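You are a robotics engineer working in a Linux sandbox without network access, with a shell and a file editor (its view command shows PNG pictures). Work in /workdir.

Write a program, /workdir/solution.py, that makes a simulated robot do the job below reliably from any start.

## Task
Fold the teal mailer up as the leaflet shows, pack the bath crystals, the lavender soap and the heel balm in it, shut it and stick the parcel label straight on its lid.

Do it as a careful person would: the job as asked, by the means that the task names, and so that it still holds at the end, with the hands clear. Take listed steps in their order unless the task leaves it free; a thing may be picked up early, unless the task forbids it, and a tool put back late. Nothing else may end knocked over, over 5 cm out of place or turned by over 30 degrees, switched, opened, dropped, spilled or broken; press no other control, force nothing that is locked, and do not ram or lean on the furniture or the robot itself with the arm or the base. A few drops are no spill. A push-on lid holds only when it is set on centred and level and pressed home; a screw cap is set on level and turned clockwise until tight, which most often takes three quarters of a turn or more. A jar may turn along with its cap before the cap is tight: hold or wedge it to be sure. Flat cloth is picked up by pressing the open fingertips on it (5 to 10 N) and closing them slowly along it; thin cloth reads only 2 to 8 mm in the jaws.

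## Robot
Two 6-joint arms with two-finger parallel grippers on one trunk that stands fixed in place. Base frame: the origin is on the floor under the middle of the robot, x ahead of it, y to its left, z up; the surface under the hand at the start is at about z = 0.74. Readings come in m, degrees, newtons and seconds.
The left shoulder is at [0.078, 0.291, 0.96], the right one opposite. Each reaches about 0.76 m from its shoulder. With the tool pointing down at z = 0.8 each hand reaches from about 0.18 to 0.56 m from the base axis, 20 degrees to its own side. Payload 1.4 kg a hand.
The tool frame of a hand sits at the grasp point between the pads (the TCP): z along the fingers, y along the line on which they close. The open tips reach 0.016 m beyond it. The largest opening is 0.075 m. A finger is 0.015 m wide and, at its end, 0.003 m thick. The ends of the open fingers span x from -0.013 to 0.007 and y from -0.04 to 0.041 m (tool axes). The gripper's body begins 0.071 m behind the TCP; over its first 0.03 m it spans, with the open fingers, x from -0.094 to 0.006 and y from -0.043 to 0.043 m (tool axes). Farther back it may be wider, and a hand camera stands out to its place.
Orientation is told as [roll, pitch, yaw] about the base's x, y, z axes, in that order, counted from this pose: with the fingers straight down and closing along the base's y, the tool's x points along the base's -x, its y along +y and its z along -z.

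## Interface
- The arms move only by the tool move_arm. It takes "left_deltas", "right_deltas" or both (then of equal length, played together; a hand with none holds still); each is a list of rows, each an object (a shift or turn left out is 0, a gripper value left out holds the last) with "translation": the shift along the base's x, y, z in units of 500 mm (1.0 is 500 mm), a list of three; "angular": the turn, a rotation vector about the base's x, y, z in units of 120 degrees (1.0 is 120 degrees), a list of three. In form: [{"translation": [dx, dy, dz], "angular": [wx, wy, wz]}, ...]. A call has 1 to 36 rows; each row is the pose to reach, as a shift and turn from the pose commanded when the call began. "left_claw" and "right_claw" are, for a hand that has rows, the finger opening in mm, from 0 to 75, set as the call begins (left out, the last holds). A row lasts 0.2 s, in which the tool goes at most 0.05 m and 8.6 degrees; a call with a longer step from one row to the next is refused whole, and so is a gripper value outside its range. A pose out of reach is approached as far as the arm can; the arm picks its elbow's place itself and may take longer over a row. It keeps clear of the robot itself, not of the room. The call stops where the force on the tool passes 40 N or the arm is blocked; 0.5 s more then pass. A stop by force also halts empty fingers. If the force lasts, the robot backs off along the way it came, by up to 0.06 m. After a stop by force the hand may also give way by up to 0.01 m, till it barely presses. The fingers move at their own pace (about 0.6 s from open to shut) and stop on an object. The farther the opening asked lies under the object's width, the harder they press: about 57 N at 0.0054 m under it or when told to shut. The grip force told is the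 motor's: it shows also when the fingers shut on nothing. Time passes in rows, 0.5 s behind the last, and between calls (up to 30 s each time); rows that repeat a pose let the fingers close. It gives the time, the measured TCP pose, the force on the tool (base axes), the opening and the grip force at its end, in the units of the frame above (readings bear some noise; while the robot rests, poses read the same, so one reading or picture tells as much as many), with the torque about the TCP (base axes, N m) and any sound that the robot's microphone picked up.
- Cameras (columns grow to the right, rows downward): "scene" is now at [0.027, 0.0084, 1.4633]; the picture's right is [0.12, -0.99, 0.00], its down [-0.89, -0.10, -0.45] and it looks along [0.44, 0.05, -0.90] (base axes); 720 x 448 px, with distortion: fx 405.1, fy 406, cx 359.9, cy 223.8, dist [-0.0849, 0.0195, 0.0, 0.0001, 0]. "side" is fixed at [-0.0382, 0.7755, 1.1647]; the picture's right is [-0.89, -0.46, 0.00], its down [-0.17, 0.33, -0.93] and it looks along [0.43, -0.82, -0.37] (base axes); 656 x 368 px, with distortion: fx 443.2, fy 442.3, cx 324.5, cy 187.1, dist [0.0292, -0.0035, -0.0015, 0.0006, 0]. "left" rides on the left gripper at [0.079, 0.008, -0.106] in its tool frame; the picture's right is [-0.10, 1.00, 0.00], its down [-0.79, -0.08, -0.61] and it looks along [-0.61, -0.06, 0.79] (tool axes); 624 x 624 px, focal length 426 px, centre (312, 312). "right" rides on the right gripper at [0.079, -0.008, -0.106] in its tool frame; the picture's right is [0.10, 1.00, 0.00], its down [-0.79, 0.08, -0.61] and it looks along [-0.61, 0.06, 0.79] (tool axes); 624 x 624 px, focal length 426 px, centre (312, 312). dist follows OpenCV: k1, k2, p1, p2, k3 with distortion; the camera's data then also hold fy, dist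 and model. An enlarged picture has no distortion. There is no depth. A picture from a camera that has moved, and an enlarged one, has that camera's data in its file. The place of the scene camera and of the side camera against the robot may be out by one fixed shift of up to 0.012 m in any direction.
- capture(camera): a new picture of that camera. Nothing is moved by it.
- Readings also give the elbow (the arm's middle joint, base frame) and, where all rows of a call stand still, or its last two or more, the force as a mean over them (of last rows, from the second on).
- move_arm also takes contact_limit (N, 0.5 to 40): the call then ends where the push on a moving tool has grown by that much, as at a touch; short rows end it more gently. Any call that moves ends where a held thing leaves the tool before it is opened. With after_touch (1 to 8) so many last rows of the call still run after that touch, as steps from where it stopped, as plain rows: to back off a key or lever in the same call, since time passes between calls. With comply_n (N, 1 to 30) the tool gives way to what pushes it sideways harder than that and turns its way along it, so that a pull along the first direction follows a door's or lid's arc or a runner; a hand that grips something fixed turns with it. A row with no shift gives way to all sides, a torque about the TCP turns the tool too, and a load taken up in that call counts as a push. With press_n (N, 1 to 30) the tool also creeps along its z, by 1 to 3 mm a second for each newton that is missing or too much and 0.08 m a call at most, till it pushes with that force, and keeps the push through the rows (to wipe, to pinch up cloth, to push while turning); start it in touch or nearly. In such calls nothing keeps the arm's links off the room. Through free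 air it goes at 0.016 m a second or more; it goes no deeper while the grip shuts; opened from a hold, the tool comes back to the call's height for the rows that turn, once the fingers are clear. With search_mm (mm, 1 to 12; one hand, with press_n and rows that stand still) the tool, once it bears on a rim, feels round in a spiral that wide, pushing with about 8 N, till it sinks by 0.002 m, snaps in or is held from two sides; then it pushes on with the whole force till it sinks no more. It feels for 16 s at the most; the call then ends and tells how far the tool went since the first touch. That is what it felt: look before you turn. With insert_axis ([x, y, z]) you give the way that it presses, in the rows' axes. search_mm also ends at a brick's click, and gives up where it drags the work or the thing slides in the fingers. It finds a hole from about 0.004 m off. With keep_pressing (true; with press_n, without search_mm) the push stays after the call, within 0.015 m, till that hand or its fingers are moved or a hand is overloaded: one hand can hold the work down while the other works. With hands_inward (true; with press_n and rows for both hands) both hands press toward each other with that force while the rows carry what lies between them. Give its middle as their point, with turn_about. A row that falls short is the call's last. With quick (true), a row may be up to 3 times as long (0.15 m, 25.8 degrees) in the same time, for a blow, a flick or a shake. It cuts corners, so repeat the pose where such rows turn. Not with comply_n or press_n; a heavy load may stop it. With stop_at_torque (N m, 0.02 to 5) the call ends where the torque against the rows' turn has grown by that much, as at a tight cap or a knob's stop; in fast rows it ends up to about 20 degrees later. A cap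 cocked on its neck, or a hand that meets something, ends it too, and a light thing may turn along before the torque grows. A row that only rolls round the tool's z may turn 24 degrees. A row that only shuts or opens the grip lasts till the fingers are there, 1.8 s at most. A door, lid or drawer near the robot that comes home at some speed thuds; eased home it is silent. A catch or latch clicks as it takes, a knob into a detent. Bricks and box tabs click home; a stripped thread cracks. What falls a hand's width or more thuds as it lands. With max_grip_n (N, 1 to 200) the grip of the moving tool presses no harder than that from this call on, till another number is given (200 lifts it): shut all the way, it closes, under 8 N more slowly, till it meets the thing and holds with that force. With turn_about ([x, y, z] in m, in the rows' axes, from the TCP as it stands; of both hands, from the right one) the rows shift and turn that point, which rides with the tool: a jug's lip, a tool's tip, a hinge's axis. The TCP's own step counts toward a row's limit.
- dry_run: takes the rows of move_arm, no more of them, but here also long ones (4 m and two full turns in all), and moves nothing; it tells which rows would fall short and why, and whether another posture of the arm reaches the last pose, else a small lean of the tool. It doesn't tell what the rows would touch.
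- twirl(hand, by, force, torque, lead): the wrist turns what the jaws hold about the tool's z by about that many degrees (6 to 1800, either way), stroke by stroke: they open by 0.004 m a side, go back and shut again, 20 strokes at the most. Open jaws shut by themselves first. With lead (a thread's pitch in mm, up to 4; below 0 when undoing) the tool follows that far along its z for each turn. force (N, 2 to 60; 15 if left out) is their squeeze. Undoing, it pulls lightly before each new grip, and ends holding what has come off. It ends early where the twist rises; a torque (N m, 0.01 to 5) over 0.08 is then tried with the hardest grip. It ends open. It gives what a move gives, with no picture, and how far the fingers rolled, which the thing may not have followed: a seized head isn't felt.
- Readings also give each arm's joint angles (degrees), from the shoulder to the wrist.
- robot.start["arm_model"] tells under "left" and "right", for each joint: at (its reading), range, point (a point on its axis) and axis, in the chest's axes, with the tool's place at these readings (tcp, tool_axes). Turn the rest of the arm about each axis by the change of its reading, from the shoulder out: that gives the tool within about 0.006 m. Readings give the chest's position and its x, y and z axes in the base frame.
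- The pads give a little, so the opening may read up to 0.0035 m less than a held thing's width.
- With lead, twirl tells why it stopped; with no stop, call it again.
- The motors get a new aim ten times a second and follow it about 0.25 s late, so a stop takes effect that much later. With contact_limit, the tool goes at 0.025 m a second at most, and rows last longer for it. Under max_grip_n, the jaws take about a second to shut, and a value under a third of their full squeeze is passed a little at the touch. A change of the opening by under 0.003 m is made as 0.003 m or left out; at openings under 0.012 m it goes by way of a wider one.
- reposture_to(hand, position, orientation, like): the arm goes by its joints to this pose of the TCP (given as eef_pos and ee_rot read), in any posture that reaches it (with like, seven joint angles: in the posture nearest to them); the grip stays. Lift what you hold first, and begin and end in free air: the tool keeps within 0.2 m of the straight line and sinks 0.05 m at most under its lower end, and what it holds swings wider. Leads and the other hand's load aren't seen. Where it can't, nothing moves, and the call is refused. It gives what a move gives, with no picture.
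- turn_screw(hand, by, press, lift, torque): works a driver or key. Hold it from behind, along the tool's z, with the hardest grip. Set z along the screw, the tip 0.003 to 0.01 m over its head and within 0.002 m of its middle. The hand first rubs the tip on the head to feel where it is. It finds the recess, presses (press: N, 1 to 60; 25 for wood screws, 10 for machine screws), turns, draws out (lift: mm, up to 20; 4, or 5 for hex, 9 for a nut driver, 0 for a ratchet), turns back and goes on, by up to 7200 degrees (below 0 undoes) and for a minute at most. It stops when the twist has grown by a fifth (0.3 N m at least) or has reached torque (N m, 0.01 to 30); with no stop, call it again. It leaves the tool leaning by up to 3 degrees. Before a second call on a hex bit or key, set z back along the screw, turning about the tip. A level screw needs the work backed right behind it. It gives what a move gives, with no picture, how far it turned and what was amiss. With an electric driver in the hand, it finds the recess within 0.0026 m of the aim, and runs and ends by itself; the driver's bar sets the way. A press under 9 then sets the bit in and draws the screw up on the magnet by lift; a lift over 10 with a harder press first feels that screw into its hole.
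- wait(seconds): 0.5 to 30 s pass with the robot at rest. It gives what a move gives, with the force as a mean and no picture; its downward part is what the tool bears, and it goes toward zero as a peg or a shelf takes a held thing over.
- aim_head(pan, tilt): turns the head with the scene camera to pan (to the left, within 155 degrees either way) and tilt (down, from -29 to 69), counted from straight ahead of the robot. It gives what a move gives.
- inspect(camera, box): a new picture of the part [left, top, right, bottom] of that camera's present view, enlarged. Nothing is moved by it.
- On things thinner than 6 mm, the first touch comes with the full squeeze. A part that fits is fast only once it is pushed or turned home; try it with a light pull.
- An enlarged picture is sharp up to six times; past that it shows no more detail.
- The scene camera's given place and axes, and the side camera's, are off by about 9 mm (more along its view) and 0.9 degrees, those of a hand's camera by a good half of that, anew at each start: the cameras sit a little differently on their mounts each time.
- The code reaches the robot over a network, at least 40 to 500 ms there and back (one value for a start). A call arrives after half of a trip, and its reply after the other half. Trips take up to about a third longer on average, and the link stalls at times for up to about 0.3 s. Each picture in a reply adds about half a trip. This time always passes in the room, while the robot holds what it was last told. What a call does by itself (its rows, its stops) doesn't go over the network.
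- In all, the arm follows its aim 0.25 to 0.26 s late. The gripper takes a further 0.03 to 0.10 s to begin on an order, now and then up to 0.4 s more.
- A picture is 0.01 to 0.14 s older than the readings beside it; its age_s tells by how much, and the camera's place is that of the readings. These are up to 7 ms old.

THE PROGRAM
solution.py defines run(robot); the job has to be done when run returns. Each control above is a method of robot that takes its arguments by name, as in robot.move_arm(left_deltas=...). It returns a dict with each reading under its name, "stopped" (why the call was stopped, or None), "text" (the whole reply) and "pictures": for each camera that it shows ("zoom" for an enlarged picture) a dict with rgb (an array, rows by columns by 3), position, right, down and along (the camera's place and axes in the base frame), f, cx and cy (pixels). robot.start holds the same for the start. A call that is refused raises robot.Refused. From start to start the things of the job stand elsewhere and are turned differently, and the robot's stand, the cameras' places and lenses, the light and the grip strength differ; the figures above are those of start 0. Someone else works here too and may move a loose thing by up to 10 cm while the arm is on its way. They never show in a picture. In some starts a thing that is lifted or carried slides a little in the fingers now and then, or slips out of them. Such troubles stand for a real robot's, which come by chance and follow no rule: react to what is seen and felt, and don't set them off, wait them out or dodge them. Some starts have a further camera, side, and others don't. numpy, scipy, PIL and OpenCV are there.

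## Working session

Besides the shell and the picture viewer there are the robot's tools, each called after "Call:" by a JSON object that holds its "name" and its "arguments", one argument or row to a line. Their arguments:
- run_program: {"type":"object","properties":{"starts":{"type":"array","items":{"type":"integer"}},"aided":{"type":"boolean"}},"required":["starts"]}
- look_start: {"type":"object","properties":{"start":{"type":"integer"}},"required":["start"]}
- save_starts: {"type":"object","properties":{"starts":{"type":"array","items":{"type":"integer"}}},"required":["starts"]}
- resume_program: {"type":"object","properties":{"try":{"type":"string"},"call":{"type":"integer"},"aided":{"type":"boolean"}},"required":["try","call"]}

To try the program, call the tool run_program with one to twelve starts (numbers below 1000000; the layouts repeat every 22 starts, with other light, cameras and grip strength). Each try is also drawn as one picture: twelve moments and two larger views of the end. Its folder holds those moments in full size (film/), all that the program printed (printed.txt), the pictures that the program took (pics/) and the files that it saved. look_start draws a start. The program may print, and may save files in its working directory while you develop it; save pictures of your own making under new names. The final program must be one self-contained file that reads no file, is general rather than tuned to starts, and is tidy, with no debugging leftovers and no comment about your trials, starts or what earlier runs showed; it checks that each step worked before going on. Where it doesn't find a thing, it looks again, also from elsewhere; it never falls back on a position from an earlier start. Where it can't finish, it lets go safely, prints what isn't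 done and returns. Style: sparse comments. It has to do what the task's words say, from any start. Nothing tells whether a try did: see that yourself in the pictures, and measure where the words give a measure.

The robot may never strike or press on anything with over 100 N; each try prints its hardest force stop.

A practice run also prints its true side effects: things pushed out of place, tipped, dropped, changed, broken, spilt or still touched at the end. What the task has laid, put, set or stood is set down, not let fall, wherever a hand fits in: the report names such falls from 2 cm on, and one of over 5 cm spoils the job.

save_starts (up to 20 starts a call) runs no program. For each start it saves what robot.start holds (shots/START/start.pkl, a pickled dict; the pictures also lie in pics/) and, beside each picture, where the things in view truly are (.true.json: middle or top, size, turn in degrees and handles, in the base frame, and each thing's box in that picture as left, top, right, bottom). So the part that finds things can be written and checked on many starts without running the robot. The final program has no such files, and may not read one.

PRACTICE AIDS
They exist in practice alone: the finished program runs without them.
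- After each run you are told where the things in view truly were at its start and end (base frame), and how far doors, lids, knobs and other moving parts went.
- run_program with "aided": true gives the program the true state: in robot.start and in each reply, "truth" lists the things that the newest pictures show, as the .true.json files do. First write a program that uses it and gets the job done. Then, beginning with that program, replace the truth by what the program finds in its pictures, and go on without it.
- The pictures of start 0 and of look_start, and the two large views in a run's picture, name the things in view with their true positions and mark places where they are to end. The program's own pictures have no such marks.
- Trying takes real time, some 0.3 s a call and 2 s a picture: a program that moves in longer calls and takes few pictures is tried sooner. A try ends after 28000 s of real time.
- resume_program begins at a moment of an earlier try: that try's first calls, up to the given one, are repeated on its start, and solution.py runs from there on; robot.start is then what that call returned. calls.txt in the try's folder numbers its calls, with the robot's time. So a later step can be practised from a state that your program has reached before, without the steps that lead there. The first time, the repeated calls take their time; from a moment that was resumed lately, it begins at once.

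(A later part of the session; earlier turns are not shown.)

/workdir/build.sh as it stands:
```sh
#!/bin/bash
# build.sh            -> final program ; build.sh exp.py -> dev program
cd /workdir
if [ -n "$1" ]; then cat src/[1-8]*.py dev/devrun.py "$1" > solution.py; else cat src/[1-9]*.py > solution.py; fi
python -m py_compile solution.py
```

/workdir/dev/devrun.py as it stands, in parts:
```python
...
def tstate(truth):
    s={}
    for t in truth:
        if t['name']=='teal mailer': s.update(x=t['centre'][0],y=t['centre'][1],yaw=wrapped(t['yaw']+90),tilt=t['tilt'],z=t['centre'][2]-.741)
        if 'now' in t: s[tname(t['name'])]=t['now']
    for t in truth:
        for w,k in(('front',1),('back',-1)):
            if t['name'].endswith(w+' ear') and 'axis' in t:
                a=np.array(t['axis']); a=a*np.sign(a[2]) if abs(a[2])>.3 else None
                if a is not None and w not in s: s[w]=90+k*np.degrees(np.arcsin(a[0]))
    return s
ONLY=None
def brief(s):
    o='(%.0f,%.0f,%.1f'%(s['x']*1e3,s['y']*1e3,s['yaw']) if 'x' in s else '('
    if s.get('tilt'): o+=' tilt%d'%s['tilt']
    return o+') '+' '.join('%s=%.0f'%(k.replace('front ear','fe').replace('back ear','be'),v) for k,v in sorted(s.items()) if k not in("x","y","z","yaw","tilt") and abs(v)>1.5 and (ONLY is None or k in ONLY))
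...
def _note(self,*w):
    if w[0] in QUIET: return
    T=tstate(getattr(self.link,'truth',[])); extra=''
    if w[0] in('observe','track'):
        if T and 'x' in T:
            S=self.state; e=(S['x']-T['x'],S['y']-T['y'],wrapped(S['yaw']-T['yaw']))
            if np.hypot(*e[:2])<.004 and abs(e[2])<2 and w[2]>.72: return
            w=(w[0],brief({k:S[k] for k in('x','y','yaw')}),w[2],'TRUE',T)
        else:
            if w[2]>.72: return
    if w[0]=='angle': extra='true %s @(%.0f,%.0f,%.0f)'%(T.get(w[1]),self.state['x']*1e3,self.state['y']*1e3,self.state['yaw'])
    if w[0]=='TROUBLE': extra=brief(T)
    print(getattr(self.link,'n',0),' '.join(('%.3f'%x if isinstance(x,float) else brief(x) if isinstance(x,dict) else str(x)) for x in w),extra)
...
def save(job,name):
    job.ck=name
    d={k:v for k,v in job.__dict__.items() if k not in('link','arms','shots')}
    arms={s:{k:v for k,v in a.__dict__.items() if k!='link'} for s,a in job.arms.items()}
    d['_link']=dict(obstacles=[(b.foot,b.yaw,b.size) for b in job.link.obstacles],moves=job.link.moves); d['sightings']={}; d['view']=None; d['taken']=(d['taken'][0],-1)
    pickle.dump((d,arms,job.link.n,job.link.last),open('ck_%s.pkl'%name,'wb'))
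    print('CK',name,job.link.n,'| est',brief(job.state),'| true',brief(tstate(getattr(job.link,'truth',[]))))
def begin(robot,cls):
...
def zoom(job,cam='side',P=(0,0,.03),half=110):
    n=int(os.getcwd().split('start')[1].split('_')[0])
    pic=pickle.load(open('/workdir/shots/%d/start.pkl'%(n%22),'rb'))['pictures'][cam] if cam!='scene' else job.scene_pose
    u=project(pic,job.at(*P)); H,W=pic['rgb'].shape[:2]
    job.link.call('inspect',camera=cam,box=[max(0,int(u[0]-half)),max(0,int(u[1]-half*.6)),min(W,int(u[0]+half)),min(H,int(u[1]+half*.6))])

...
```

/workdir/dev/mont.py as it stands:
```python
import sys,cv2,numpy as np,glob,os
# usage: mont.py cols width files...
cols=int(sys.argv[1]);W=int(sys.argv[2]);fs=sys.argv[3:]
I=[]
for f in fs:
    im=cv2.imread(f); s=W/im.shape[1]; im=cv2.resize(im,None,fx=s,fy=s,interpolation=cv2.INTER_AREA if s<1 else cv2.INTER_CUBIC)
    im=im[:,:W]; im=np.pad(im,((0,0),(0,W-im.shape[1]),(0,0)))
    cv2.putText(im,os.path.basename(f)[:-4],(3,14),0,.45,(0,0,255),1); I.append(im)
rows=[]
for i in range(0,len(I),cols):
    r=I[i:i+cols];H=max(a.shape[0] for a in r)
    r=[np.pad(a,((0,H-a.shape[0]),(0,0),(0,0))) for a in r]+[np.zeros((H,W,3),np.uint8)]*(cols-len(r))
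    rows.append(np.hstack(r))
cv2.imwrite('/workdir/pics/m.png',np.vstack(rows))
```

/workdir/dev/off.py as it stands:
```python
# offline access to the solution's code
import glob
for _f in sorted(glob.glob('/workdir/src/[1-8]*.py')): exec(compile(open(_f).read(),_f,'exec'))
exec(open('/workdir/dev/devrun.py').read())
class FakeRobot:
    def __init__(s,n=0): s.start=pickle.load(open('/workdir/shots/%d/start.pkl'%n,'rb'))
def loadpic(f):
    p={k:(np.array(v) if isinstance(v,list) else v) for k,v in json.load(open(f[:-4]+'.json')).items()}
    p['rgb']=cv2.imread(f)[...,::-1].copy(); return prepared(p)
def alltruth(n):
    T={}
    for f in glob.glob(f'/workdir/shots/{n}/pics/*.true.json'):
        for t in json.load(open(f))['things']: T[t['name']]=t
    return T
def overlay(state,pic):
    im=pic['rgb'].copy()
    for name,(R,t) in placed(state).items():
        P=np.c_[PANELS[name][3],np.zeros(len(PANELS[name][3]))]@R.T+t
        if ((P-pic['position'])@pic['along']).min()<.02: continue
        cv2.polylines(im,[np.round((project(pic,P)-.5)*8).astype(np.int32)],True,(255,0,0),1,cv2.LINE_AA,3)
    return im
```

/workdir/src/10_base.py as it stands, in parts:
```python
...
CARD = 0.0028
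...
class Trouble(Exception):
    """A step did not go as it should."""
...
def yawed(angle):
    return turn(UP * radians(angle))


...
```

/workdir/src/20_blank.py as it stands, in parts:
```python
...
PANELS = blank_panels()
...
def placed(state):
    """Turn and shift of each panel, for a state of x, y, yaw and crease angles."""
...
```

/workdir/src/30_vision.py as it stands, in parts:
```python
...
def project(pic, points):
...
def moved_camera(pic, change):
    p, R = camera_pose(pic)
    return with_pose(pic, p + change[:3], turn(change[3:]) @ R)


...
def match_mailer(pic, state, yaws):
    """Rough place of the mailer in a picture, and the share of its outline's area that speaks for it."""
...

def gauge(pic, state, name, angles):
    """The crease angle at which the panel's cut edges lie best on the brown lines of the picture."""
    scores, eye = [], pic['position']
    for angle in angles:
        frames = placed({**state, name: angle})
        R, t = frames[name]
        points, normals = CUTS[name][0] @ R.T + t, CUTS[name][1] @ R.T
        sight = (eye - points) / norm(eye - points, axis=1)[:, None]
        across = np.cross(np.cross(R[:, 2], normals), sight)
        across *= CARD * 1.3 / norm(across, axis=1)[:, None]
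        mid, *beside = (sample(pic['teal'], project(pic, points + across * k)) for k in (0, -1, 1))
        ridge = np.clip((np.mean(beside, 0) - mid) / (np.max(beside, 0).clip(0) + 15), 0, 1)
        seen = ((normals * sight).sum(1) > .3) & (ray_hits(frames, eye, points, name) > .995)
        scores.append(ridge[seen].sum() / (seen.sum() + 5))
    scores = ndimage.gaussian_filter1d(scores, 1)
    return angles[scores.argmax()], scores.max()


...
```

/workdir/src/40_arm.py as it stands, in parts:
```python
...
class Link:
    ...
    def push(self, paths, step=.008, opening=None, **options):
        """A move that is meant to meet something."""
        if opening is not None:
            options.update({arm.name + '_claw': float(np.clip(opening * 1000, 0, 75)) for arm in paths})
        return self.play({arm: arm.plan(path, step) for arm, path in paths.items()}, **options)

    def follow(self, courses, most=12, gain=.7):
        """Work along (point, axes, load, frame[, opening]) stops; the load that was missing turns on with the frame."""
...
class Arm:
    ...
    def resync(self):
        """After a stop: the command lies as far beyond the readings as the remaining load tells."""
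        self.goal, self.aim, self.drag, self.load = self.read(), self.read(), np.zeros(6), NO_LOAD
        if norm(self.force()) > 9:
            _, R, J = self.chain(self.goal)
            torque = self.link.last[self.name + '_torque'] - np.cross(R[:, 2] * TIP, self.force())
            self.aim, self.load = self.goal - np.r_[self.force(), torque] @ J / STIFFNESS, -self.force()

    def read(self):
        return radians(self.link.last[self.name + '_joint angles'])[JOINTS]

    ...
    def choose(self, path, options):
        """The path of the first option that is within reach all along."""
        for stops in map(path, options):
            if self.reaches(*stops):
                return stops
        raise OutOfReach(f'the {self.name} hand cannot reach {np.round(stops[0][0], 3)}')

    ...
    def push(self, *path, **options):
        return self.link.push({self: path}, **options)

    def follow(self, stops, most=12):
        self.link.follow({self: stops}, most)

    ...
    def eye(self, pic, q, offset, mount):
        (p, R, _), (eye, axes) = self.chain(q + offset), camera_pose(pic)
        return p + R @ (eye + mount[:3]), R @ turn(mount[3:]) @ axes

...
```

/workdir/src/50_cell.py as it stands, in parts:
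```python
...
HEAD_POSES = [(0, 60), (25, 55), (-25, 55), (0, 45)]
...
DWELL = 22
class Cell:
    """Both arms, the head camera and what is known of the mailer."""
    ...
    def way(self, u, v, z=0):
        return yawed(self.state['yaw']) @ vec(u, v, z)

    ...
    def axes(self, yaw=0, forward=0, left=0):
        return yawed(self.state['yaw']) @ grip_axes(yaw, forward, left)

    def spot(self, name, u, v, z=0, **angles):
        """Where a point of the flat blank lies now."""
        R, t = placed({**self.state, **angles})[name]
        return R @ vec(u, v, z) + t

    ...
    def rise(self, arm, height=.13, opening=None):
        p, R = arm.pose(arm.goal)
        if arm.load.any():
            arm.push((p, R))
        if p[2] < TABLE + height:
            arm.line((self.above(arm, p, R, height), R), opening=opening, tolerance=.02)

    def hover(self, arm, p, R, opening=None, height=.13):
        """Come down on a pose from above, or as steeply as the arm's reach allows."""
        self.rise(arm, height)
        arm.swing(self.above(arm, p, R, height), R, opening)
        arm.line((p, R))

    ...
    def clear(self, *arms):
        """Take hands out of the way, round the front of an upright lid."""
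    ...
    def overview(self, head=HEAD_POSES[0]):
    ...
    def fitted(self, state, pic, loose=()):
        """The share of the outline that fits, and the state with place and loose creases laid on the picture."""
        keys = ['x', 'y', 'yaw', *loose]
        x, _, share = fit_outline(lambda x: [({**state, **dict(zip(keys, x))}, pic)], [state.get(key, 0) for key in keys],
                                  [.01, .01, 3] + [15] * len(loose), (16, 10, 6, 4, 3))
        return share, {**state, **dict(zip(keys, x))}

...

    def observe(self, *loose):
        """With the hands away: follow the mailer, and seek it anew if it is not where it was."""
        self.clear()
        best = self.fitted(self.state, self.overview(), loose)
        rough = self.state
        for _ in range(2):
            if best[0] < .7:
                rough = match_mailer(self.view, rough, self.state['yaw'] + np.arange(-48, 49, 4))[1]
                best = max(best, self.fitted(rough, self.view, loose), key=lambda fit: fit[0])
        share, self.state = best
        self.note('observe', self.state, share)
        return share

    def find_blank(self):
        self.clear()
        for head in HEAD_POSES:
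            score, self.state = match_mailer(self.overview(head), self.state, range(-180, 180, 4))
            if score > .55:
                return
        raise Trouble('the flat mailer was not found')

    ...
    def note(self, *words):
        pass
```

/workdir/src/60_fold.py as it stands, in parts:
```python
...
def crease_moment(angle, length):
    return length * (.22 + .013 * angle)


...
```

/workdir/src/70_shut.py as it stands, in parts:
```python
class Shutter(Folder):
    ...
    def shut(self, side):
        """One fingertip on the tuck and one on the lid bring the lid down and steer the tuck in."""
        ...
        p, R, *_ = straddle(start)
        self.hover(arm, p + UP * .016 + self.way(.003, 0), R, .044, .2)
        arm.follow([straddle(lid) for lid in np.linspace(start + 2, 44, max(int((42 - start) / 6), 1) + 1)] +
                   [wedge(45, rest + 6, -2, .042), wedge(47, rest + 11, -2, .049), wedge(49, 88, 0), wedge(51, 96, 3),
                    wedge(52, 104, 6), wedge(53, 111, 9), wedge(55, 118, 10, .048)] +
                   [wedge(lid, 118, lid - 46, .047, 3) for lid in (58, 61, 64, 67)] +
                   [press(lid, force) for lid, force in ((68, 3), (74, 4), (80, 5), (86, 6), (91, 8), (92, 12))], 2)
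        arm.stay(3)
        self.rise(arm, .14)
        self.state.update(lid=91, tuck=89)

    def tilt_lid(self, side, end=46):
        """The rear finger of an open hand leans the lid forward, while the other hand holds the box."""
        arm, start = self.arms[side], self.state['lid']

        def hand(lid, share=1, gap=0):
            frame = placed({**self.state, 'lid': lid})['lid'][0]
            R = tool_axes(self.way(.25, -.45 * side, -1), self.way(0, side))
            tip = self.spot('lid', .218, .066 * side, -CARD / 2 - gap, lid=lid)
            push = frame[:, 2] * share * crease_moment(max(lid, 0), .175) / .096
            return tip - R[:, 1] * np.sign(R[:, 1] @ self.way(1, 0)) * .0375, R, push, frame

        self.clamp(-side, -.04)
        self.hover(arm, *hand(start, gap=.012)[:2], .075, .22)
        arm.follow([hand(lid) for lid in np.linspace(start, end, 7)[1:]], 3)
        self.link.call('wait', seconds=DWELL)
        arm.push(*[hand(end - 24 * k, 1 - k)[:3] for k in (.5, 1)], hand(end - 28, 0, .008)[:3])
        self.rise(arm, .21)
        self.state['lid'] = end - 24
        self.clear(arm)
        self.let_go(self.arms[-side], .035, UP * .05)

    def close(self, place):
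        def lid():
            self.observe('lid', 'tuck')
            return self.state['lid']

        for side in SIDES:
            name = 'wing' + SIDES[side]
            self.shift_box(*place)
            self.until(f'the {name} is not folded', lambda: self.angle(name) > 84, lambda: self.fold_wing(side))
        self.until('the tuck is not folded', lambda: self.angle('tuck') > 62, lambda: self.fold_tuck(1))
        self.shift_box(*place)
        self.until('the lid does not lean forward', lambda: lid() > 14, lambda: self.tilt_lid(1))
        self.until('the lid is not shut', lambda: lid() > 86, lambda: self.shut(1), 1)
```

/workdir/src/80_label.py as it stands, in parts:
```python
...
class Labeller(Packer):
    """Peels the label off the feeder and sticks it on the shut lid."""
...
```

View /workdir/pics/m.png

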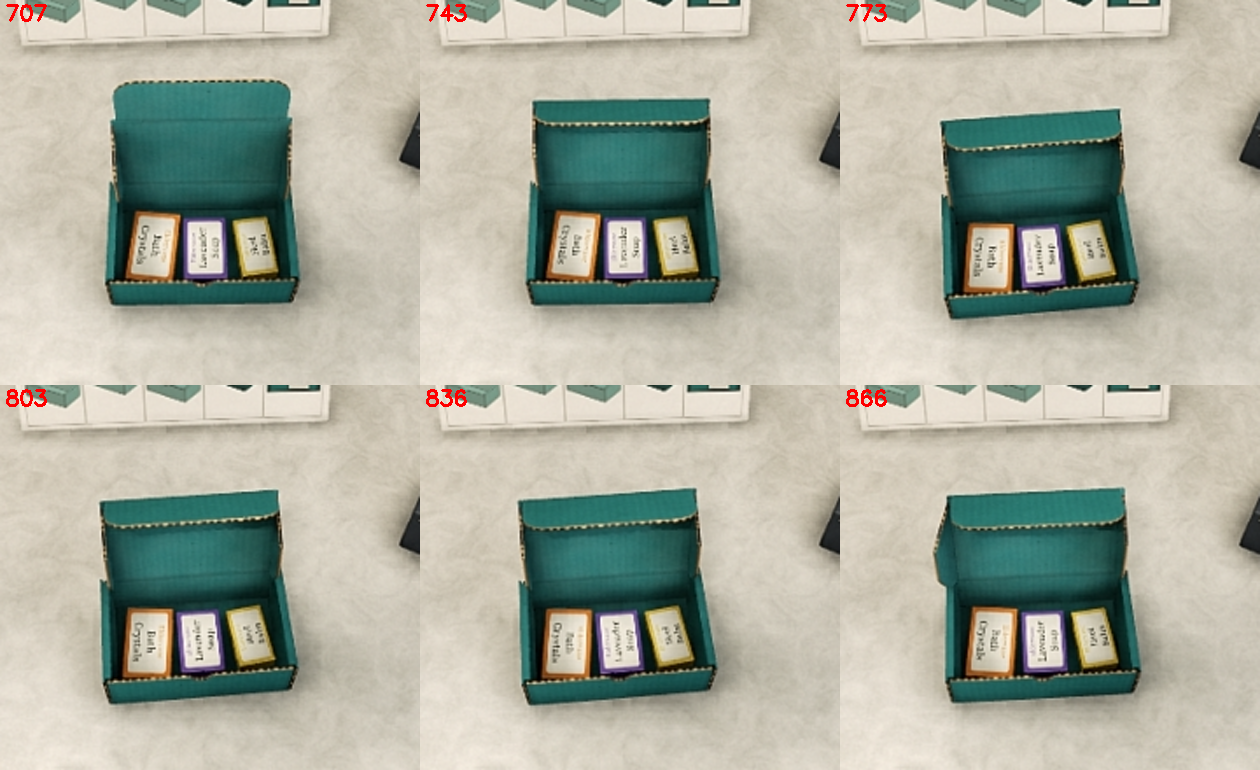

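```bash
cd /workdir && python - <<'E'
s=open('dev/devrun.py').read()
s=s.replace("""    return s
ONLY=None""","""    for t in truth:
        if t['name'].endswith('lid wing') and 'lid' not in s and 'yaw' in s:
            a=np.array(t['axis'])@yawed(s['yaw'])*(1 if 'left' in t['name'] else -1); s['lid']=-np.degrees(np.arctan2(a[0],a[2]))+90-s.get('back',90)
    return s
ONLY=None""")
s=s.replace("""    o='(%.0f""","""    s={k:v for k,v in s.items() if not(k[:-1] in('front ear','back ear','outer','top','inner') or k in('front','back')) or abs(v-90)>3.5 or ONLY}
    o='(%.0f""")
open('dev/devrun.py','w').write(s)
E
cat > dev/e.py <<'E'
RESUME='085_start0/ck_pack.pkl'
def run(robot):
    global ONLY
    job=begin(robot,Labeller)
    for a in job.arms.values(): a.resync()
    job.state.update(x=.391,y=-.001,yaw=1,wingL=92,wingR=94,tuck=78,lid=-15); job.link.n=684
    job.observe('lid'); save(job,'tuck'); job.verbose=True; ONLY=['lid','tuck']
    _c=job.link.call
    def call(name,**k):
        if name=='wait': zoom(job,'side',(0,0,.1),130); _c('capture',camera='scene')
        return _c(name,**k)
    job.link.call=call
    job.tilt_lid(1)
    print(job.observe('lid','tuck'),job.state)
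E
./build.sh dev/e.py
```

```text
(no output)
```

Call:
{"name": "resume_program", "arguments": {
  "try": "085_start0",
  "call": 684,
  "aided": true
}}

```text
start 0: the program ran to its end; ended at 1523 s after 31 calls; force stops 0; side effects: none; picture: runs/086_start0/film.png
truly, at the start (base frame, m): teal mailer middle [0.345, 0.034, 0.741], turned -94.0 degrees; bath crystals middle [0.48, 0.276, 0.748], turned -140.0 degrees; teal mailer inside top [0.349, 0.034, 0.743], turned -94.0 degrees; lavender soap middle [0.407, 0.4, 0.748], turned 60.0 degrees; heel balm middle [0.299, -0.25, 0.748], turned -10.0 degrees; parcel label middle [0.506, -0.308, 0.815], turned -117.0 degrees; teal mailer right front ear middle [0.249, -0.081, 0.741], turned to -0.0 degrees (shut 90.0, open 0.0); teal mailer right outer wall middle [0.338, -0.096, 0.741], turned to -0.0 degrees (shut 90.0, open 0.0); teal mailer right wall top middle [0.335, -0.13, 0.741], turned to 0.0 degrees (shut 90.0, open 0.0); teal mailer front wall middle [0.255, 0.04, 0.741], turned to 0.0 degrees (shut 90.0, open 0.0); teal mailer left front ear middle [0.264, 0.161, 0.741], turned to -0.0 degrees (shut 90.0, open 0.0); teal mailer left outer wall middle [0.353, 0.164, 0.741], turned to -0.0 degrees (shut 90.0, open 0.0); teal mailer right inner wall middle [0.333, -0.165, 0.741], turned to 0.0 degrees (shut 90.0, open 0.0); teal mailer left wall top middle [0.356, 0.199, 0.741], turned to 0.0 degrees (shut 90.0, open 0.0); teal mailer left inner wall middle [0.358, 0.233, 0.741], turned to 0.0 degrees (shut 90.0, open 0.0); teal mailer right back ear middle [0.427, -0.092, 0.741], turned to 0.0 degrees (shut 90.0, open 0.0)
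truly, at the end (base frame, m): teal mailer middle [0.382, 0.004, 0.741], turned -86.0 degrees; bath crystals middle [0.381, 0.057, 0.751], turned 179.0 degrees; teal mailer inside top [0.386, 0.005, 0.743], turned -86.0 degrees; lavender soap middle [0.383, -0.001, 0.751], turned 5.0 degrees; heel balm middle [0.39, -0.057, 0.751], turned 11.0 degrees; parcel label middle [0.506, -0.308, 0.815], turned -117.0 degrees; label feeder middle [0.536, -0.324, 0.777], turned -117.0 degrees; teal mailer left lid wing middle [0.419, 0.094, 0.865], turned to 91.9 degrees (shut 90.0, open 0.0); teal mailer left wall top middle [0.375, 0.099, 0.805], turned to 87.1 degrees (shut 90.0, open 0.0); teal mailer left front ear middle [0.342, 0.097, 0.772], turned to 89.5 degrees (shut 90.0, open 0.0); teal mailer left outer wall middle [0.375, 0.103, 0.773], turned to 89.6 degrees (shut 90.0, open 0.0); teal mailer left inner wall middle [0.375, 0.095, 0.774], turned to 92.3 degrees (shut 90.0, open 0.0); teal mailer right wall top middle [0.39, -0.091, 0.805], turned to 90.4 degrees (shut 90.0, open 0.0); teal mailer right front ear middle [0.357, -0.093, 0.772], turned to 89.5 degrees (shut 90.0, open 0.0); teal mailer left back ear middle [0.407, 0.102, 0.771], turned to 89.5 degrees (shut 90.0, open 0.0); teal mailer right lid wing middle [0.433, -0.078, 0.865], turned to 93.3 degrees (shut 90.0, open 0.0)
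truly, parts that move: teal mailer right front ear turns from 90 (shut) to 0 (open) degrees: -0 at the start, -0 to 90.8 on the way, 89.5 at the end; teal mailer right outer wall turns from 90 (shut) to 0 (open) degrees: -0 at the start, -0 to 90.4 on the way, 89.6 at the end; teal mailer right wall top turns from 90 (shut) to 0 (open) degrees: 0 at the start, 0 to 99 on the way, 90.4 at the end; teal mailer front wall turns from 90 (shut) to 0 (open) degrees: 0 at the start, 0 to 89.5 on the way, 89.4 at the end; teal mailer left front ear turns from 90 (shut) to 0 (open) degrees: -0 at the start, -0 to 94.9 on the way, 89.5 at the end; teal mailer left outer wall turns from 90 (shut) to 0 (open) degrees: -0 at the start, -0 to 91 on the way, 89.6 at the end; teal mailer right inner wall turns from 90 (shut) to 0 (open) degrees: 0 at the start, 0 to 110.1 on the way, 89 at the end; teal mailer left wall top turns from 90 (shut) to 0 (open) degrees: 0 at the start, 0 to 89.9 on the way, 87.1 at the end
CK tuck 685 | est (391,-1,1.2) lid=-12 tuck=78 wingL=92 wingR=94 | true (391,-2,1.0) lid=-13 wingL=92 wingR=93
686 r -40,-95,130 at -40,-96,130 F-1,-1,0 w35.0  (391,-2,1.0) lid=-14 tuck=73
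687 r -40,-95,80 at -42,-95,80 F0,0,1 w35.0  (391,-2,1.0) lid=-14 tuck=73
688 r -40,-95,40 at -39,-93,42 F1,-0,1 w35.0  (391,-2,1.0) lid=-14
689 r -40,-95,40 at -39,-94,42 F-1,-0,-0 w35.0  (391,-2,1.0) lid=-14
690 r -40,-95,40 at -38,-95,42 F-0,-1,1 w9.2  (391,-1,1.0) lid=-14
691 r -40,-95,40 at -38,-94,42 F-2,-2,0 w8.8  (391,-1,1.0) lid=-14
692 r -40,-95,40 at -40,-94,40 F-2,0,16 w8.8  (391,-1,1.0) lid=-14
693 l -112,424,220 at -114,424,220 F-1,-1,-1 w75.0  (391,-1,1.0) lid=-14
694 l 56,66,220 at 55,68,219 F-1,1,-1 w75.0  (391,0,1.0) lid=-14 tuck=73
695 l 56,66,146 at 56,66,148 F0,-1,2 w75.0  (391,0,1.0) lid=-14 tuck=73
696 l 28,66,151 at 30,68,151 F3,-1,-1 w75.0  (391,0,1.0) lid=-3 tuck=73
697 l 12,66,151 at 21,70,153 F4,-1,-0 w75.0  (387,1,3.0) tuck=73
698 l -4,66,148 at 14,72,151 F7,1,-0 w75.0  (383,3,5.0) tuck=73
699 l -19,66,142 at 8,74,150 F8,3,2 w75.0  (380,4,7.0) tuck=73
700 l -33,66,133 at 4,74,148 F9,2,2 w75.0  (377,5,8.0) tuck=73
701 l -45,66,123 at 3,74,146 F12,3,4 w75.0  (376,5,8.0) tuck=73
705 l 2,66,150 at 9,70,151 F-1,2,-1 w75.0  (378,4,7.0) tuck=73
706 l 2,66,210 at 3,70,209 F-1,1,-1 w75.0  (379,4,6.0) lid=-9 tuck=73
707 l -20,200,210 at -20,200,212 F2,-0,1 w75.0  (379,4,6.0) lid=-9
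708 l -112,423,210 at -112,423,209 F-1,-1,-2 w75.0  (379,4,6.0) lid=-9 tuck=73
709 r -40,-95,40 at -40,-92,41 F-1,-0,1 w9.0  (382,4,5.0) lid=-9 tuck=73
710 r -40,-95,40 at -39,-93,42 F-0,1,0 w35.2  (382,4,4.0) lid=-9 tuck=73
711 r -40,-95,90 at -39,-93,89 F-1,-1,-1 w35.2  (382,4,4.0) lid=-9 tuck=73
712 r -40,-95,130 at -41,-95,129 F0,0,-0 w35.2  (382,4,4.0) lid=-9 tuck=73
713 r -40,-200,130 at -41,-200,131 F1,2,-0 w35.2  (382,4,4.0) lid=-9 tuck=73
714 r -129,-417,210 at -130,-418,208 F-1,1,-2 w75.0  (382,4,4.0) lid=-9
715 observe (382,5,4.7)  0.627 TRUE (382,4,4.0) lid=-9 
0.6271929824561403 {'x': np.float64(0.3824699482557141), 'y': np.float64(0.00456120820720769), 'yaw': np.float64(4.727470734577367), 'front': 90, 'front earL': 90, 'front earR': 90, 'back earL': 90, 'back earR': 90, 'innerL': 90, 'innerR': 90, 'back': 90, 'outerL': 90, 'topL': 90, 'outerR': 90, 'topR': 90, 'lid': np.float64(9.6455407016392), 'wingL': 92, 'wingR': 94, 'tuck': np.float64(78.36393801648016)}
```

```bash
cd /workdir && cut -c1-200 runs/086_start0/printed.txt | head -24;  python dev/mont.py 2 640 $(ls runs/086_start0/pics/*.png | tail -3 | head -2)
```

```text
CK tuck 685 | est (391,-1,1.2) lid=-12 tuck=78 wingL=92 wingR=94 | true (391,-2,1.0) lid=-13 wingL=92 wingR=93
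686 r -40,-95,130 at -40,-96,130 F-1,-1,0 w35.0  (391,-2,1.0) lid=-14 tuck=73
687 r -40,-95,80 at -42,-95,80 F0,0,1 w35.0  (391,-2,1.0) lid=-14 tuck=73
688 r -40,-95,40 at -39,-93,42 F1,-0,1 w35.0  (391,-2,1.0) lid=-14
689 r -40,-95,40 at -39,-94,42 F-1,-0,-0 w35.0  (391,-2,1.0) lid=-14
690 r -40,-95,40 at -38,-95,42 F-0,-1,1 w9.2  (391,-1,1.0) lid=-14
691 r -40,-95,40 at -38,-94,42 F-2,-2,0 w8.8  (391,-1,1.0) lid=-14
692 r -40,-95,40 at -40,-94,40 F-2,0,16 w8.8  (391,-1,1.0) lid=-14
693 l -112,424,220 at -114,424,220 F-1,-1,-1 w75.0  (391,-1,1.0) lid=-14
694 l 56,66,220 at 55,68,219 F-1,1,-1 w75.0  (391,0,1.0) lid=-14 tuck=73
695 l 56,66,146 at 56,66,148 F0,-1,2 w75.0  (391,0,1.0) lid=-14 tuck=73
696 l 28,66,151 at 30,68,151 F3,-1,-1 w75.0  (391,0,1.0) lid=-3 tuck=73
697 l 12,66,151 at 21,70,153 F4,-1,-0 w75.0  (387,1,3.0) tuck=73
698 l -4,66,148 at 14,72,151 F7,1,-0 w75.0  (383,3,5.0) tuck=73
699 l -19,66,142 at 8,74,150 F8,3,2 w75.0  (380,4,7.0) tuck=73
700 l -33,66,133 at 4,74,148 F9,2,2 w75.0  (377,5,8.0) tuck=73
701 l -45,66,123 at 3,74,146 F12,3,4 w75.0  (376,5,8.0) tuck=73
705 l 2,66,150 at 9,70,151 F-1,2,-1 w75.0  (378,4,7.0) tuck=73
706 l 2,66,210 at 3,70,209 F-1,1,-1 w75.0  (379,4,6.0) lid=-9 tuck=73
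707 l -20,200,210 at -20,200,212 F2,-0,1 w75.0  (379,4,6.0) lid=-9
708 l -112,423,210 at -112,423,209 F-1,-1,-2 w75.0  (379,4,6.0) lid=-9 tuck=73
709 r -40,-95,40 at -40,-92,41 F-1,-0,1 w9.0  (382,4,5.0) lid=-9 tuck=73
710 r -40,-95,40 at -39,-93,42 F-0,1,0 w35.2  (382,4,4.0) lid=-9 tuck=73
711 r -40,-95,90 at -39,-93,89 F-1,-1,-1 w35.2  (382,4,4.0) lid=-9 tuck=73
```

View /workdir/pics/m.png

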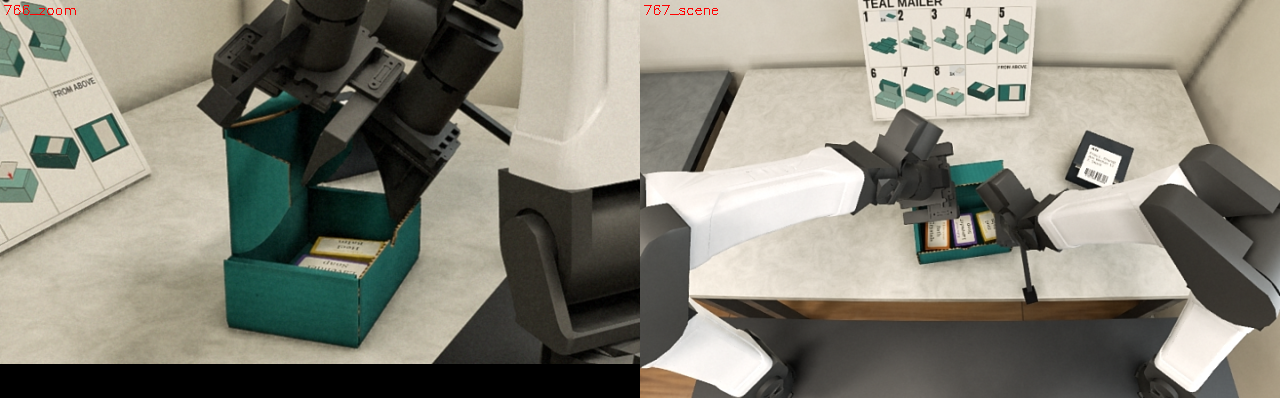

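```bash
cd /workdir && python - <<'E'
s=open('src/70_shut.py').read()
a=s.index("    def tilt_lid("); b=s.index("    def close(self")
s=s[:a]+'''    def tilt_lid(self, side, end=50):
        """Slanted fingers on the lid's ridge draw it forward and keep the box on the table."""
        arm, start = self.arms[side], self.state['lid']

        def hand(lean, lid, share=1, gap=0):
            R, angle = self.axes(0, lean), radians(lid)
            pull = (crease_moment(lid - min(start, 0), .175) / .1135 - 2 * sin(angle)) / cos(angle)
            tip = self.spot('lid', .2365, .01 * side, -CARD / 2, lid=lid) + R @ (-.007 - gap, 0, .022)
            return tip, R, self.way(-pull, 0, -2) * share, np.eye(3)

        stops = arm.choose(lambda lean: [hand(lean, start, 0, .014), *[hand(lean, lid) for lid in np.linspace(start, end, 8)[1:]],
                                         hand(lean, end - 14, .5), hand(lean, end - 28, 0, .012)], (35, 42))
        self.hover(arm, *stops[0][:2], 0, .215)
        arm.follow(stops[1:-2], 2)
        self.link.call('wait', seconds=DWELL)
        arm.push(*[stop[:3] for stop in stops[-2:]])
        self.rise(arm, .21)

    def lid_angle(self):
        tuck = self.state['tuck']
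        self.observe('lid', rivals=[{'lid': lid} for lid in range(-15, 80, 18)] + [{'lid': 91, 'tuck': 89}])
        self.state['tuck'] = tuck
        self.note('angle', 'lid', self.state['lid'])
        return self.state['lid']

'''+s[b:]
s=s.replace("""        def lid():
            self.observe('lid', 'tuck')
            return self.state['lid']

""","").replace("lambda: lid() >","lambda: self.lid_angle() >").replace("""        self.rise(arm, .14)
        self.state.update(lid=91, tuck=89)
""","""        self.rise(arm, .14)
""")
open('src/70_shut.py','w').write(s)
s=open('src/30_vision.py').read()
s=s.replace('''def gauge(pic''','''def overlap(pic, state):
    """How well the mailer's silhouette and the teal patch that it lies on cover each other."""
    model = np.zeros(pic['mask'].shape, np.uint8)
    for name, (R, t) in placed(state).items():
        cv2.fillPoly(model, [np.round((project(pic, PANELS[name][3] @ R[:, :2].T + t) - .5) * 8).astype(np.int32)], 1, shift=3)
    teal = cv2.morphologyEx((pic['mask'] > .5).astype(np.uint8), cv2.MORPH_CLOSE, np.ones((5, 5), np.uint8))
    patches = ndimage.label(ndimage.binary_fill_holes(teal))[0]
    patch = patches == np.bincount(patches[model > 0], minlength=2)[1:].argmax() + 1
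    return (patch & (model > 0)).sum() / max((patch | (model > 0)).sum(), 1)


def gauge(pic''')
open('src/30_vision.py','w').write(s)
s=open('src/50_cell.py').read()
a=s.index("    def observe(self"); b=s.index("    def find_blank(self")
s=s[:a]+'''    def observe(self, *loose, rivals=({},)):
        """With the hands away: follow the mailer in the likeliest of some states, and seek it anew if it has gone."""
        def rated(state):
            share, state = self.fitted(state, self.view, loose)
            return overlap(self.view, state) + .3 * share, share, state

        def sought(state):
            return match_mailer(self.view, state, state['yaw'] + np.arange(-48, 49, 4))[1]

        self.clear()
        for head in HEAD_POSES:
            self.overview(head)
            fits = [rated({**self.state, **rival}) for rival in rivals]
            if max(fit[0] for fit in fits) < 1.06:
                fits += [rated(sought(fit[2])) for fit in fits]
            rating, share, state = max(fits, key=lambda fit: fit[0])
            self.note('observe', state, share, rating)
            if rating > .85:
                self.state = state
                return share
        raise Trouble('the mailer was not seen as it should be')

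'''+s[b:]
open('src/50_cell.py','w').write(s)
s=open('dev/devrun.py').read()
s=s.replace("""and w[2]>.72: return
            w=(w[0],brief({k:S[k] for k in('x','y','yaw')}),w[2],'TRUE',T)
        else:
            if w[2]>.72: return""","""and (w[3]>1.06 if len(w)>3 else w[2]>.5): return
            w=(w[0],brief({k:S[k] for k in('x','y','yaw')}),*w[2:],'TRUE',T)
        else:
            if (w[3]>1.06 if len(w)>3 else w[2]>.5): return""").replace("S=self.state; e=","S=w[1]; e=")
open('dev/devrun.py','w').write(s)
E
cat > dev/t.py <<'E'
exec(open('/workdir/dev/off.py').read())
job=Labeller(FakeRobot(0)); d=pickle.load(open('/workdir/runs/086_start0/ck_tuck.pkl','rb'))[0]
job.clear=lambda *a:None
def ov(head=None): return job.view
job.overview=ov
Cell.note=lambda s,*w:print('  ',*[brief(x) if isinstance(x,dict) else x for x in w])
for f in ['085_start0/pics/%d_scene.png'%n for n in (743,773,836,866)]+sorted(glob.glob('/workdir/runs/076_start0/pics/*scene.png'))[-2:]:
    job.state=dict(d['state']); job.view=moved_camera(loadpic(f if f[0]=='/' else '/workdir/runs/'+f),d['head_error']); t=time.time(); print(f)
    try: job.lid_angle()
    except Trouble as e: print(e)
    print(time.time()-t)
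for f in sorted(glob.glob('/workdir/runs/079_start0/pics/*scene.png'))[:3]:
    job.state=dict(x=.385,y=.02,yaw=0); job.view=moved_camera(loadpic(f),d['head_error']); print(f)
    try: job.observe()
    except Trouble as e: print(e)
E
python dev/t.py
cat > dev/e.py <<'E'
RESUME='086_start0/ck_tuck.pkl'
def run(robot):
    global ONLY
    job=begin(robot,Labeller)
    job.verbose=True; ONLY=['lid','tuck']
    job.tilt_lid(1); job.verbose=False; job.lid_angle(); save(job,'tilt')
    job.verbose=True; job.shut(1); job.verbose=False; job.lid_angle(); save(job,'shut')
E
./build.sh dev/e.py
```

```text
085_start0/pics/743_scene.png
   observe (391,-1,1.2) lid=-12 tuck=78 wingL=92 wingR=94 0.8728070175438597 1.230413770137858
   angle lid -12.073423129931703
2.53039288520813
085_start0/pics/773_scene.png
   observe (381,4,5.3) lid=-7 tuck=78 wingL=92 wingR=94 0.8851063829787233 1.2328267682697684
   angle lid -7.207723146828458
2.195746660232544
085_start0/pics/836_scene.png
   observe (380,7,5.4) lid=-12 tuck=78 wingL=92 wingR=94 0.902127659574468 1.2388909639921106
   angle lid -11.537912498453078
2.461430788040161
085_start0/pics/866_scene.png
   observe (380,1,3.7) lid=-13 tuck=78 wingL=92 wingR=94 0.8945147679324894 1.2350291079412306
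   angle lid -13.305073893522412
2.2739906311035156
/workdir/runs/076_start0/pics/635_scene.png
   observe (384,21,-0.3) lid=93 tuck=89 wingL=92 wingR=94 0.8829268292682927 1.2278263086719792
   angle lid 92.96390878654238
2.3057479858398438
/workdir/runs/079_start0/pics/136_scene.png
   observe (344,35,-3.1)  0.9761904761904762 1.261031405220351
/workdir/runs/079_start0/pics/154_scene.png
   observe (384,21,-0.2)  0.9738095238095238 1.259109824109824
/workdir/runs/079_start0/pics/172_scene.png
   observe (385,21,-0.3)  0.7904761904761904 1.1817630514187885
```

Call:
{"name": "resume_program", "arguments": {
  "try": "086_start0",
  "call": 685,
  "aided": true
}}

```text
start 0: the program ran to its end; ended at 1547 s after 46 calls; force stops 0; side effects: none; picture: runs/087_start0/film.png
truly, at the start (base frame, m): teal mailer middle [0.345, 0.034, 0.741], turned -94.0 degrees; bath crystals middle [0.48, 0.276, 0.748], turned -140.0 degrees; teal mailer inside top [0.349, 0.034, 0.743], turned -94.0 degrees; lavender soap middle [0.407, 0.4, 0.748], turned 60.0 degrees; heel balm middle [0.299, -0.25, 0.748], turned -10.0 degrees; parcel label middle [0.506, -0.308, 0.815], turned -117.0 degrees; teal mailer right front ear middle [0.249, -0.081, 0.741], turned to -0.0 degrees (shut 90.0, open 0.0); teal mailer right outer wall middle [0.338, -0.096, 0.741], turned to -0.0 degrees (shut 90.0, open 0.0); teal mailer right wall top middle [0.335, -0.13, 0.741], turned to 0.0 degrees (shut 90.0, open 0.0); teal mailer front wall middle [0.255, 0.04, 0.741], turned to 0.0 degrees (shut 90.0, open 0.0); teal mailer left front ear middle [0.264, 0.161, 0.741], turned to -0.0 degrees (shut 90.0, open 0.0); teal mailer left outer wall middle [0.353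, 0.164, 0.741], turned to -0.0 degrees (shut 90.0, open 0.0); teal mailer right inner wall middle [0.333, -0.165, 0.741], turned to 0.0 degrees (shut 90.0, open 0.0); teal mailer left wall top middle [0.356, 0.199, 0.741], turned to 0.0 degrees (shut 90.0, open 0.0); teal mailer left inner wall middle [0.358, 0.233, 0.741], turned to 0.0 degrees (shut 90.0, open 0.0); teal mailer right back ear middle [0.427, -0.092, 0.741], turned to 0.0 degrees (shut 90.0, open 0.0)
truly, at the end (base frame, m): teal mailer middle [0.353, 0.0, 0.741], turned -87.0 degrees; lavender soap middle [0.357, -0.005, 0.751], turned 3.0 degrees; heel balm middle [0.362, -0.062, 0.751], turned 10.0 degrees; parcel label middle [0.506, -0.308, 0.815], turned -117.0 degrees; label feeder middle [0.536, -0.324, 0.777], turned -117.0 degrees; teal mailer left wall top middle [0.348, 0.095, 0.805], turned to 87.1 degrees (shut 90.0, open 0.0); teal mailer right wall top middle [0.359, -0.095, 0.805], turned to 90.2 degrees (shut 90.0, open 0.0); teal mailer left outer wall middle [0.348, 0.098, 0.773], turned to 89.6 degrees (shut 90.0, open 0.0); teal mailer left lid wing middle [0.345, 0.086, 0.79], turned to 91.9 degrees (shut 90.0, open 0.0); teal mailer left inner wall middle [0.348, 0.091, 0.774], turned to 92.3 degrees (shut 90.0, open 0.0); teal mailer right outer wall middle [0.359, -0.098, 0.773], turned to 89.6 degrees (shut 90.0, open 0.0); teal mailer right lid wing middle [0.355, -0.086, 0.79], turned to 93.3 degrees (shut 90.0, open 0.0); teal mailer right inner wall middle [0.358, -0.091, 0.773], turned to 89.2 degrees (shut 90.0, open 0.0)
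truly, parts that move: teal mailer right front ear turns from 90 (shut) to 0 (open) degrees: -0 at the start, -0 to -0 on the way, -0 at the end; teal mailer right outer wall turns from 90 (shut) to 0 (open) degrees: -0 at the start, -0 to 89.6 on the way, 89.6 at the end; teal mailer right wall top turns from 90 (shut) to 0 (open) degrees: 0 at the start, 0 to 90.2 on the way, 90.2 at the end; teal mailer front wall turns from 90 (shut) to 0 (open) degrees: 0 at the start, 0 to 89.4 on the way, 89.4 at the end; teal mailer left front ear turns from 90 (shut) to 0 (open) degrees: -0 at the start, -0 to -0 on the way, -0 at the end; teal mailer left outer wall turns from 90 (shut) to 0 (open) degrees: -0 at the start, -0 to 89.6 on the way, 89.6 at the end; teal mailer right inner wall turns from 90 (shut) to 0 (open) degrees: 0 at the start, 0 to 89.2 on the way, 89.2 at the end; teal mailer left wall top turns from 90 (shut) to 0 (open) degrees: 0 at the start, 0 to 87.1 on the way, 87.1 at the end
8 F1,-1,2 w0.0  (390,-2,1.0) lid=29 tuck=73
694 l 3,10,138 at 7,11,141 F2,-0,3 w0.0  (389,-2,1.0) lid=36 tuck=73
695 l -9,10,125 at -8,8,127 F0,0,1 w0.0  (365,-2,3.0) lid=35 tuck=73
697 l 46,10,164 at 47,12,162 F-2,2,-0 w0.0  (363,-2,3.0) lid=16 tuck=73
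698 l 46,10,210 at 45,11,207 F-1,1,-1 w0.0  (363,-2,3.0) lid=16 tuck=73
701 angle lid 17.975 true 16.844195757719987 @(363,-2,3)
CK tilt 701 | est (363,-2,3.3) lid=18 tuck=78 | true (363,-2,3.0) lid=17 tuck=73
702 l 20,3,200 at 19,5,202 F-1,0,-1 w43.6  (363,-2,3.0) lid=16 tuck=73
703 l 20,3,185 at 19,4,185 F1,-0,1 w43.6  (363,-2,3.0) lid=16 tuck=73
704 l 13,3,167 at 11,4,168 F0,-1,2 w43.6  (363,-2,3.0) lid=18 tuck=84
705 l 3,3,159 at 1,4,158 F0,-1,2 w43.6  (363,-2,3.0) lid=25 tuck=88
706 l -6,3,150 at -7,4,150 F2,-1,3 w43.6  (363,-2,3.0) lid=30 tuck=88
707 l -15,3,141 at -14,4,140 F1,-1,3 w43.6  (363,-2,3.0) lid=36 tuck=90
708 l -22,3,130 at -21,3,133 F0,-1,2 w43.6  (363,-2,3.0) lid=40 tuck=91
709 l -23,3,120 at -19,2,121 F-0,1,2 w62.0  (363,-2,3.0) lid=39 tuck=94
710 l -21,3,108 at -19,1,111 F1,-1,2 w75.0  (363,-2,3.0) lid=40 tuck=97
711 l -24,3,104 at -20,-0,105 F2,-1,2 w75.0  (363,-2,3.0) lid=43 tuck=100
712 l -20,3,97 at -20,0,100 F1,-2,3 w75.0  (363,-2,3.0) lid=46 tuck=102
713 l -16,3,94 at -17,1,94 F2,-2,3 w71.3  (363,-2,3.0) lid=49 tuck=108
714 l -13,3,91 at -16,1,90 F2,-2,4 w66.9  (362,-2,3.0) lid=52 tuck=114
715 l -11,3,89 at -12,3,88 F1,-2,5 w62.9  (361,-2,3.0) lid=52 tuck=122
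716 l -12,3,86 at -11,4,85 F1,-2,4 w61.6  (359,-2,3.0) lid=52 tuck=126
717 l -13,3,82 at -12,4,82 F0,-1,6 w61.8  (359,-2,3.0) lid=55 tuck=126
718 l -13,3,78 at -14,4,78 F0,-2,5 w61.8  (359,-2,3.0) lid=59 tuck=126
719 l -14,3,74 at -14,4,75 F-0,-1,6 w61.8  (359,-2,3.0) lid=61 tuck=126
720 l -35,3,83 at -25,6,83 F0,0,3 w75.0  (353,0,3.0) lid=52 tuck=113
721 l -37,3,77 at -28,4,81 F1,-1,6 w75.0  (353,0,3.0) lid=54 tuck=113
722 l -38,3,71 at -33,4,71 F1,-0,5 w75.0  (353,0,3.0) lid=70 tuck=105
723 l -39,3,65 at -35,4,65 F1,-1,6 w75.0  (353,0,3.0) lid=79 tuck=99
724 l -40,3,60 at -36,3,63 F0,0,13 w75.0  (353,0,3.0) lid=80 tuck=98
725 l -40,3,58 at -36,4,62 F-1,1,18 w75.0  (353,0,3.0) lid=80 tuck=98
726 l -40,3,58 at -36,4,62 F-0,0,18 w75.0  (353,0,3.0) lid=81 tuck=98
727 l -40,3,58 at -33,3,64 F-2,2,6 w75.0  (353,0,3.0) lid=81 tuck=98
728 l -40,3,140 at -37,6,139 F-0,-0,-0 w74.8  (353,0,3.0) lid=80 tuck=98
731 angle lid 92.920 true 81.39961236092279 @(353,0,4)
CK shut 731 | est (353,0,3.7) lid=93 tuck=78 | true (353,0,3.0) lid=81
```

```bash
cd /workdir && cut -c1-200 runs/087_start0/printed.txt | head -50
```

```text
686 l -112,424,215 at -113,424,215 F-1,0,-1 w75.0  (391,-2,1.0) lid=-13
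687 l 114,10,215 at 113,11,216 F-2,3,-2 w0.0  (391,-2,1.0) lid=-14 tuck=73
688 l 114,10,170 at 115,9,168 F-2,1,-0 w0.0  (391,-2,1.0) lid=-14 tuck=73
689 l 85,10,165 at 87,11,164 F2,-1,2 w0.0  (391,-2,1.0) lid=-6 tuck=73
690 l 67,10,164 at 72,11,166 F2,-2,2 w0.0  (391,-2,1.0) tuck=73
691 l 50,10,162 at 50,10,161 F2,-1,2 w0.0  (391,-2,1.0) lid=12 tuck=73
692 l 33,10,156 at 32,11,153 F3,-1,2 w0.0  (391,-2,1.0) lid=22 tuck=73
693 l 17,10,148 at 20,11,148 F1,-1,2 w0.0  (390,-2,1.0) lid=29 tuck=73
694 l 3,10,138 at 7,11,141 F2,-0,3 w0.0  (389,-2,1.0) lid=36 tuck=73
695 l -9,10,125 at -8,8,127 F0,0,1 w0.0  (365,-2,3.0) lid=35 tuck=73
697 l 46,10,164 at 47,12,162 F-2,2,-0 w0.0  (363,-2,3.0) lid=16 tuck=73
698 l 46,10,210 at 45,11,207 F-1,1,-1 w0.0  (363,-2,3.0) lid=16 tuck=73
701 angle lid 17.975 true 16.844195757719987 @(363,-2,3)
CK tilt 701 | est (363,-2,3.3) lid=18 tuck=78 | true (363,-2,3.0) lid=17 tuck=73
702 l 20,3,200 at 19,5,202 F-1,0,-1 w43.6  (363,-2,3.0) lid=16 tuck=73
703 l 20,3,185 at 19,4,185 F1,-0,1 w43.6  (363,-2,3.0) lid=16 tuck=73
704 l 13,3,167 at 11,4,168 F0,-1,2 w43.6  (363,-2,3.0) lid=18 tuck=84
705 l 3,3,159 at 1,4,158 F0,-1,2 w43.6  (363,-2,3.0) lid=25 tuck=88
706 l -6,3,150 at -7,4,150 F2,-1,3 w43.6  (363,-2,3.0) lid=30 tuck=88
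707 l -15,3,141 at -14,4,140 F1,-1,3 w43.6  (363,-2,3.0) lid=36 tuck=90
708 l -22,3,130 at -21,3,133 F0,-1,2 w43.6  (363,-2,3.0) lid=40 tuck=91
709 l -23,3,120 at -19,2,121 F-0,1,2 w62.0  (363,-2,3.0) lid=39 tuck=94
710 l -21,3,108 at -19,1,111 F1,-1,2 w75.0  (363,-2,3.0) lid=40 tuck=97
711 l -24,3,104 at -20,-0,105 F2,-1,2 w75.0  (363,-2,3.0) lid=43 tuck=100
712 l -20,3,97 at -20,0,100 F1,-2,3 w75.0  (363,-2,3.0) lid=46 tuck=102
713 l -16,3,94 at -17,1,94 F2,-2,3 w71.3  (363,-2,3.0) lid=49 tuck=108
714 l -13,3,91 at -16,1,90 F2,-2,4 w66.9  (362,-2,3.0) lid=52 tuck=114
715 l -11,3,89 at -12,3,88 F1,-2,5 w62.9  (361,-2,3.0) lid=52 tuck=122
716 l -12,3,86 at -11,4,85 F1,-2,4 w61.6  (359,-2,3.0) lid=52 tuck=126
717 l -13,3,82 at -12,4,82 F0,-1,6 w61.8  (359,-2,3.0) lid=55 tuck=126
718 l -13,3,78 at -14,4,78 F0,-2,5 w61.8  (359,-2,3.0) lid=59 tuck=126
719 l -14,3,74 at -14,4,75 F-0,-1,6 w61.8  (359,-2,3.0) lid=61 tuck=126
720 l -35,3,83 at -25,6,83 F0,0,3 w75.0  (353,0,3.0) lid=52 tuck=113
721 l -37,3,77 at -28,4,81 F1,-1,6 w75.0  (353,0,3.0) lid=54 tuck=113
722 l -38,3,71 at -33,4,71 F1,-0,5 w75.0  (353,0,3.0) lid=70 tuck=105
723 l -39,3,65 at -35,4,65 F1,-1,6 w75.0  (353,0,3.0) lid=79 tuck=99
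724 l -40,3,60 at -36,3,63 F0,0,13 w75.0  (353,0,3.0) lid=80 tuck=98
725 l -40,3,58 at -36,4,62 F-1,1,18 w75.0  (353,0,3.0) lid=80 tuck=98
726 l -40,3,58 at -36,4,62 F-0,0,18 w75.0  (353,0,3.0) lid=81 tuck=98
727 l -40,3,58 at -33,3,64 F-2,2,6 w75.0  (353,0,3.0) lid=81 tuck=98
728 l -40,3,140 at -37,6,139 F-0,-0,-0 w74.8  (353,0,3.0) lid=80 tuck=98
731 angle lid 92.920 true 81.39961236092279 @(353,0,4)
CK shut 731 | est (353,0,3.7) lid=93 tuck=78 | true (353,0,3.0) lid=81
```

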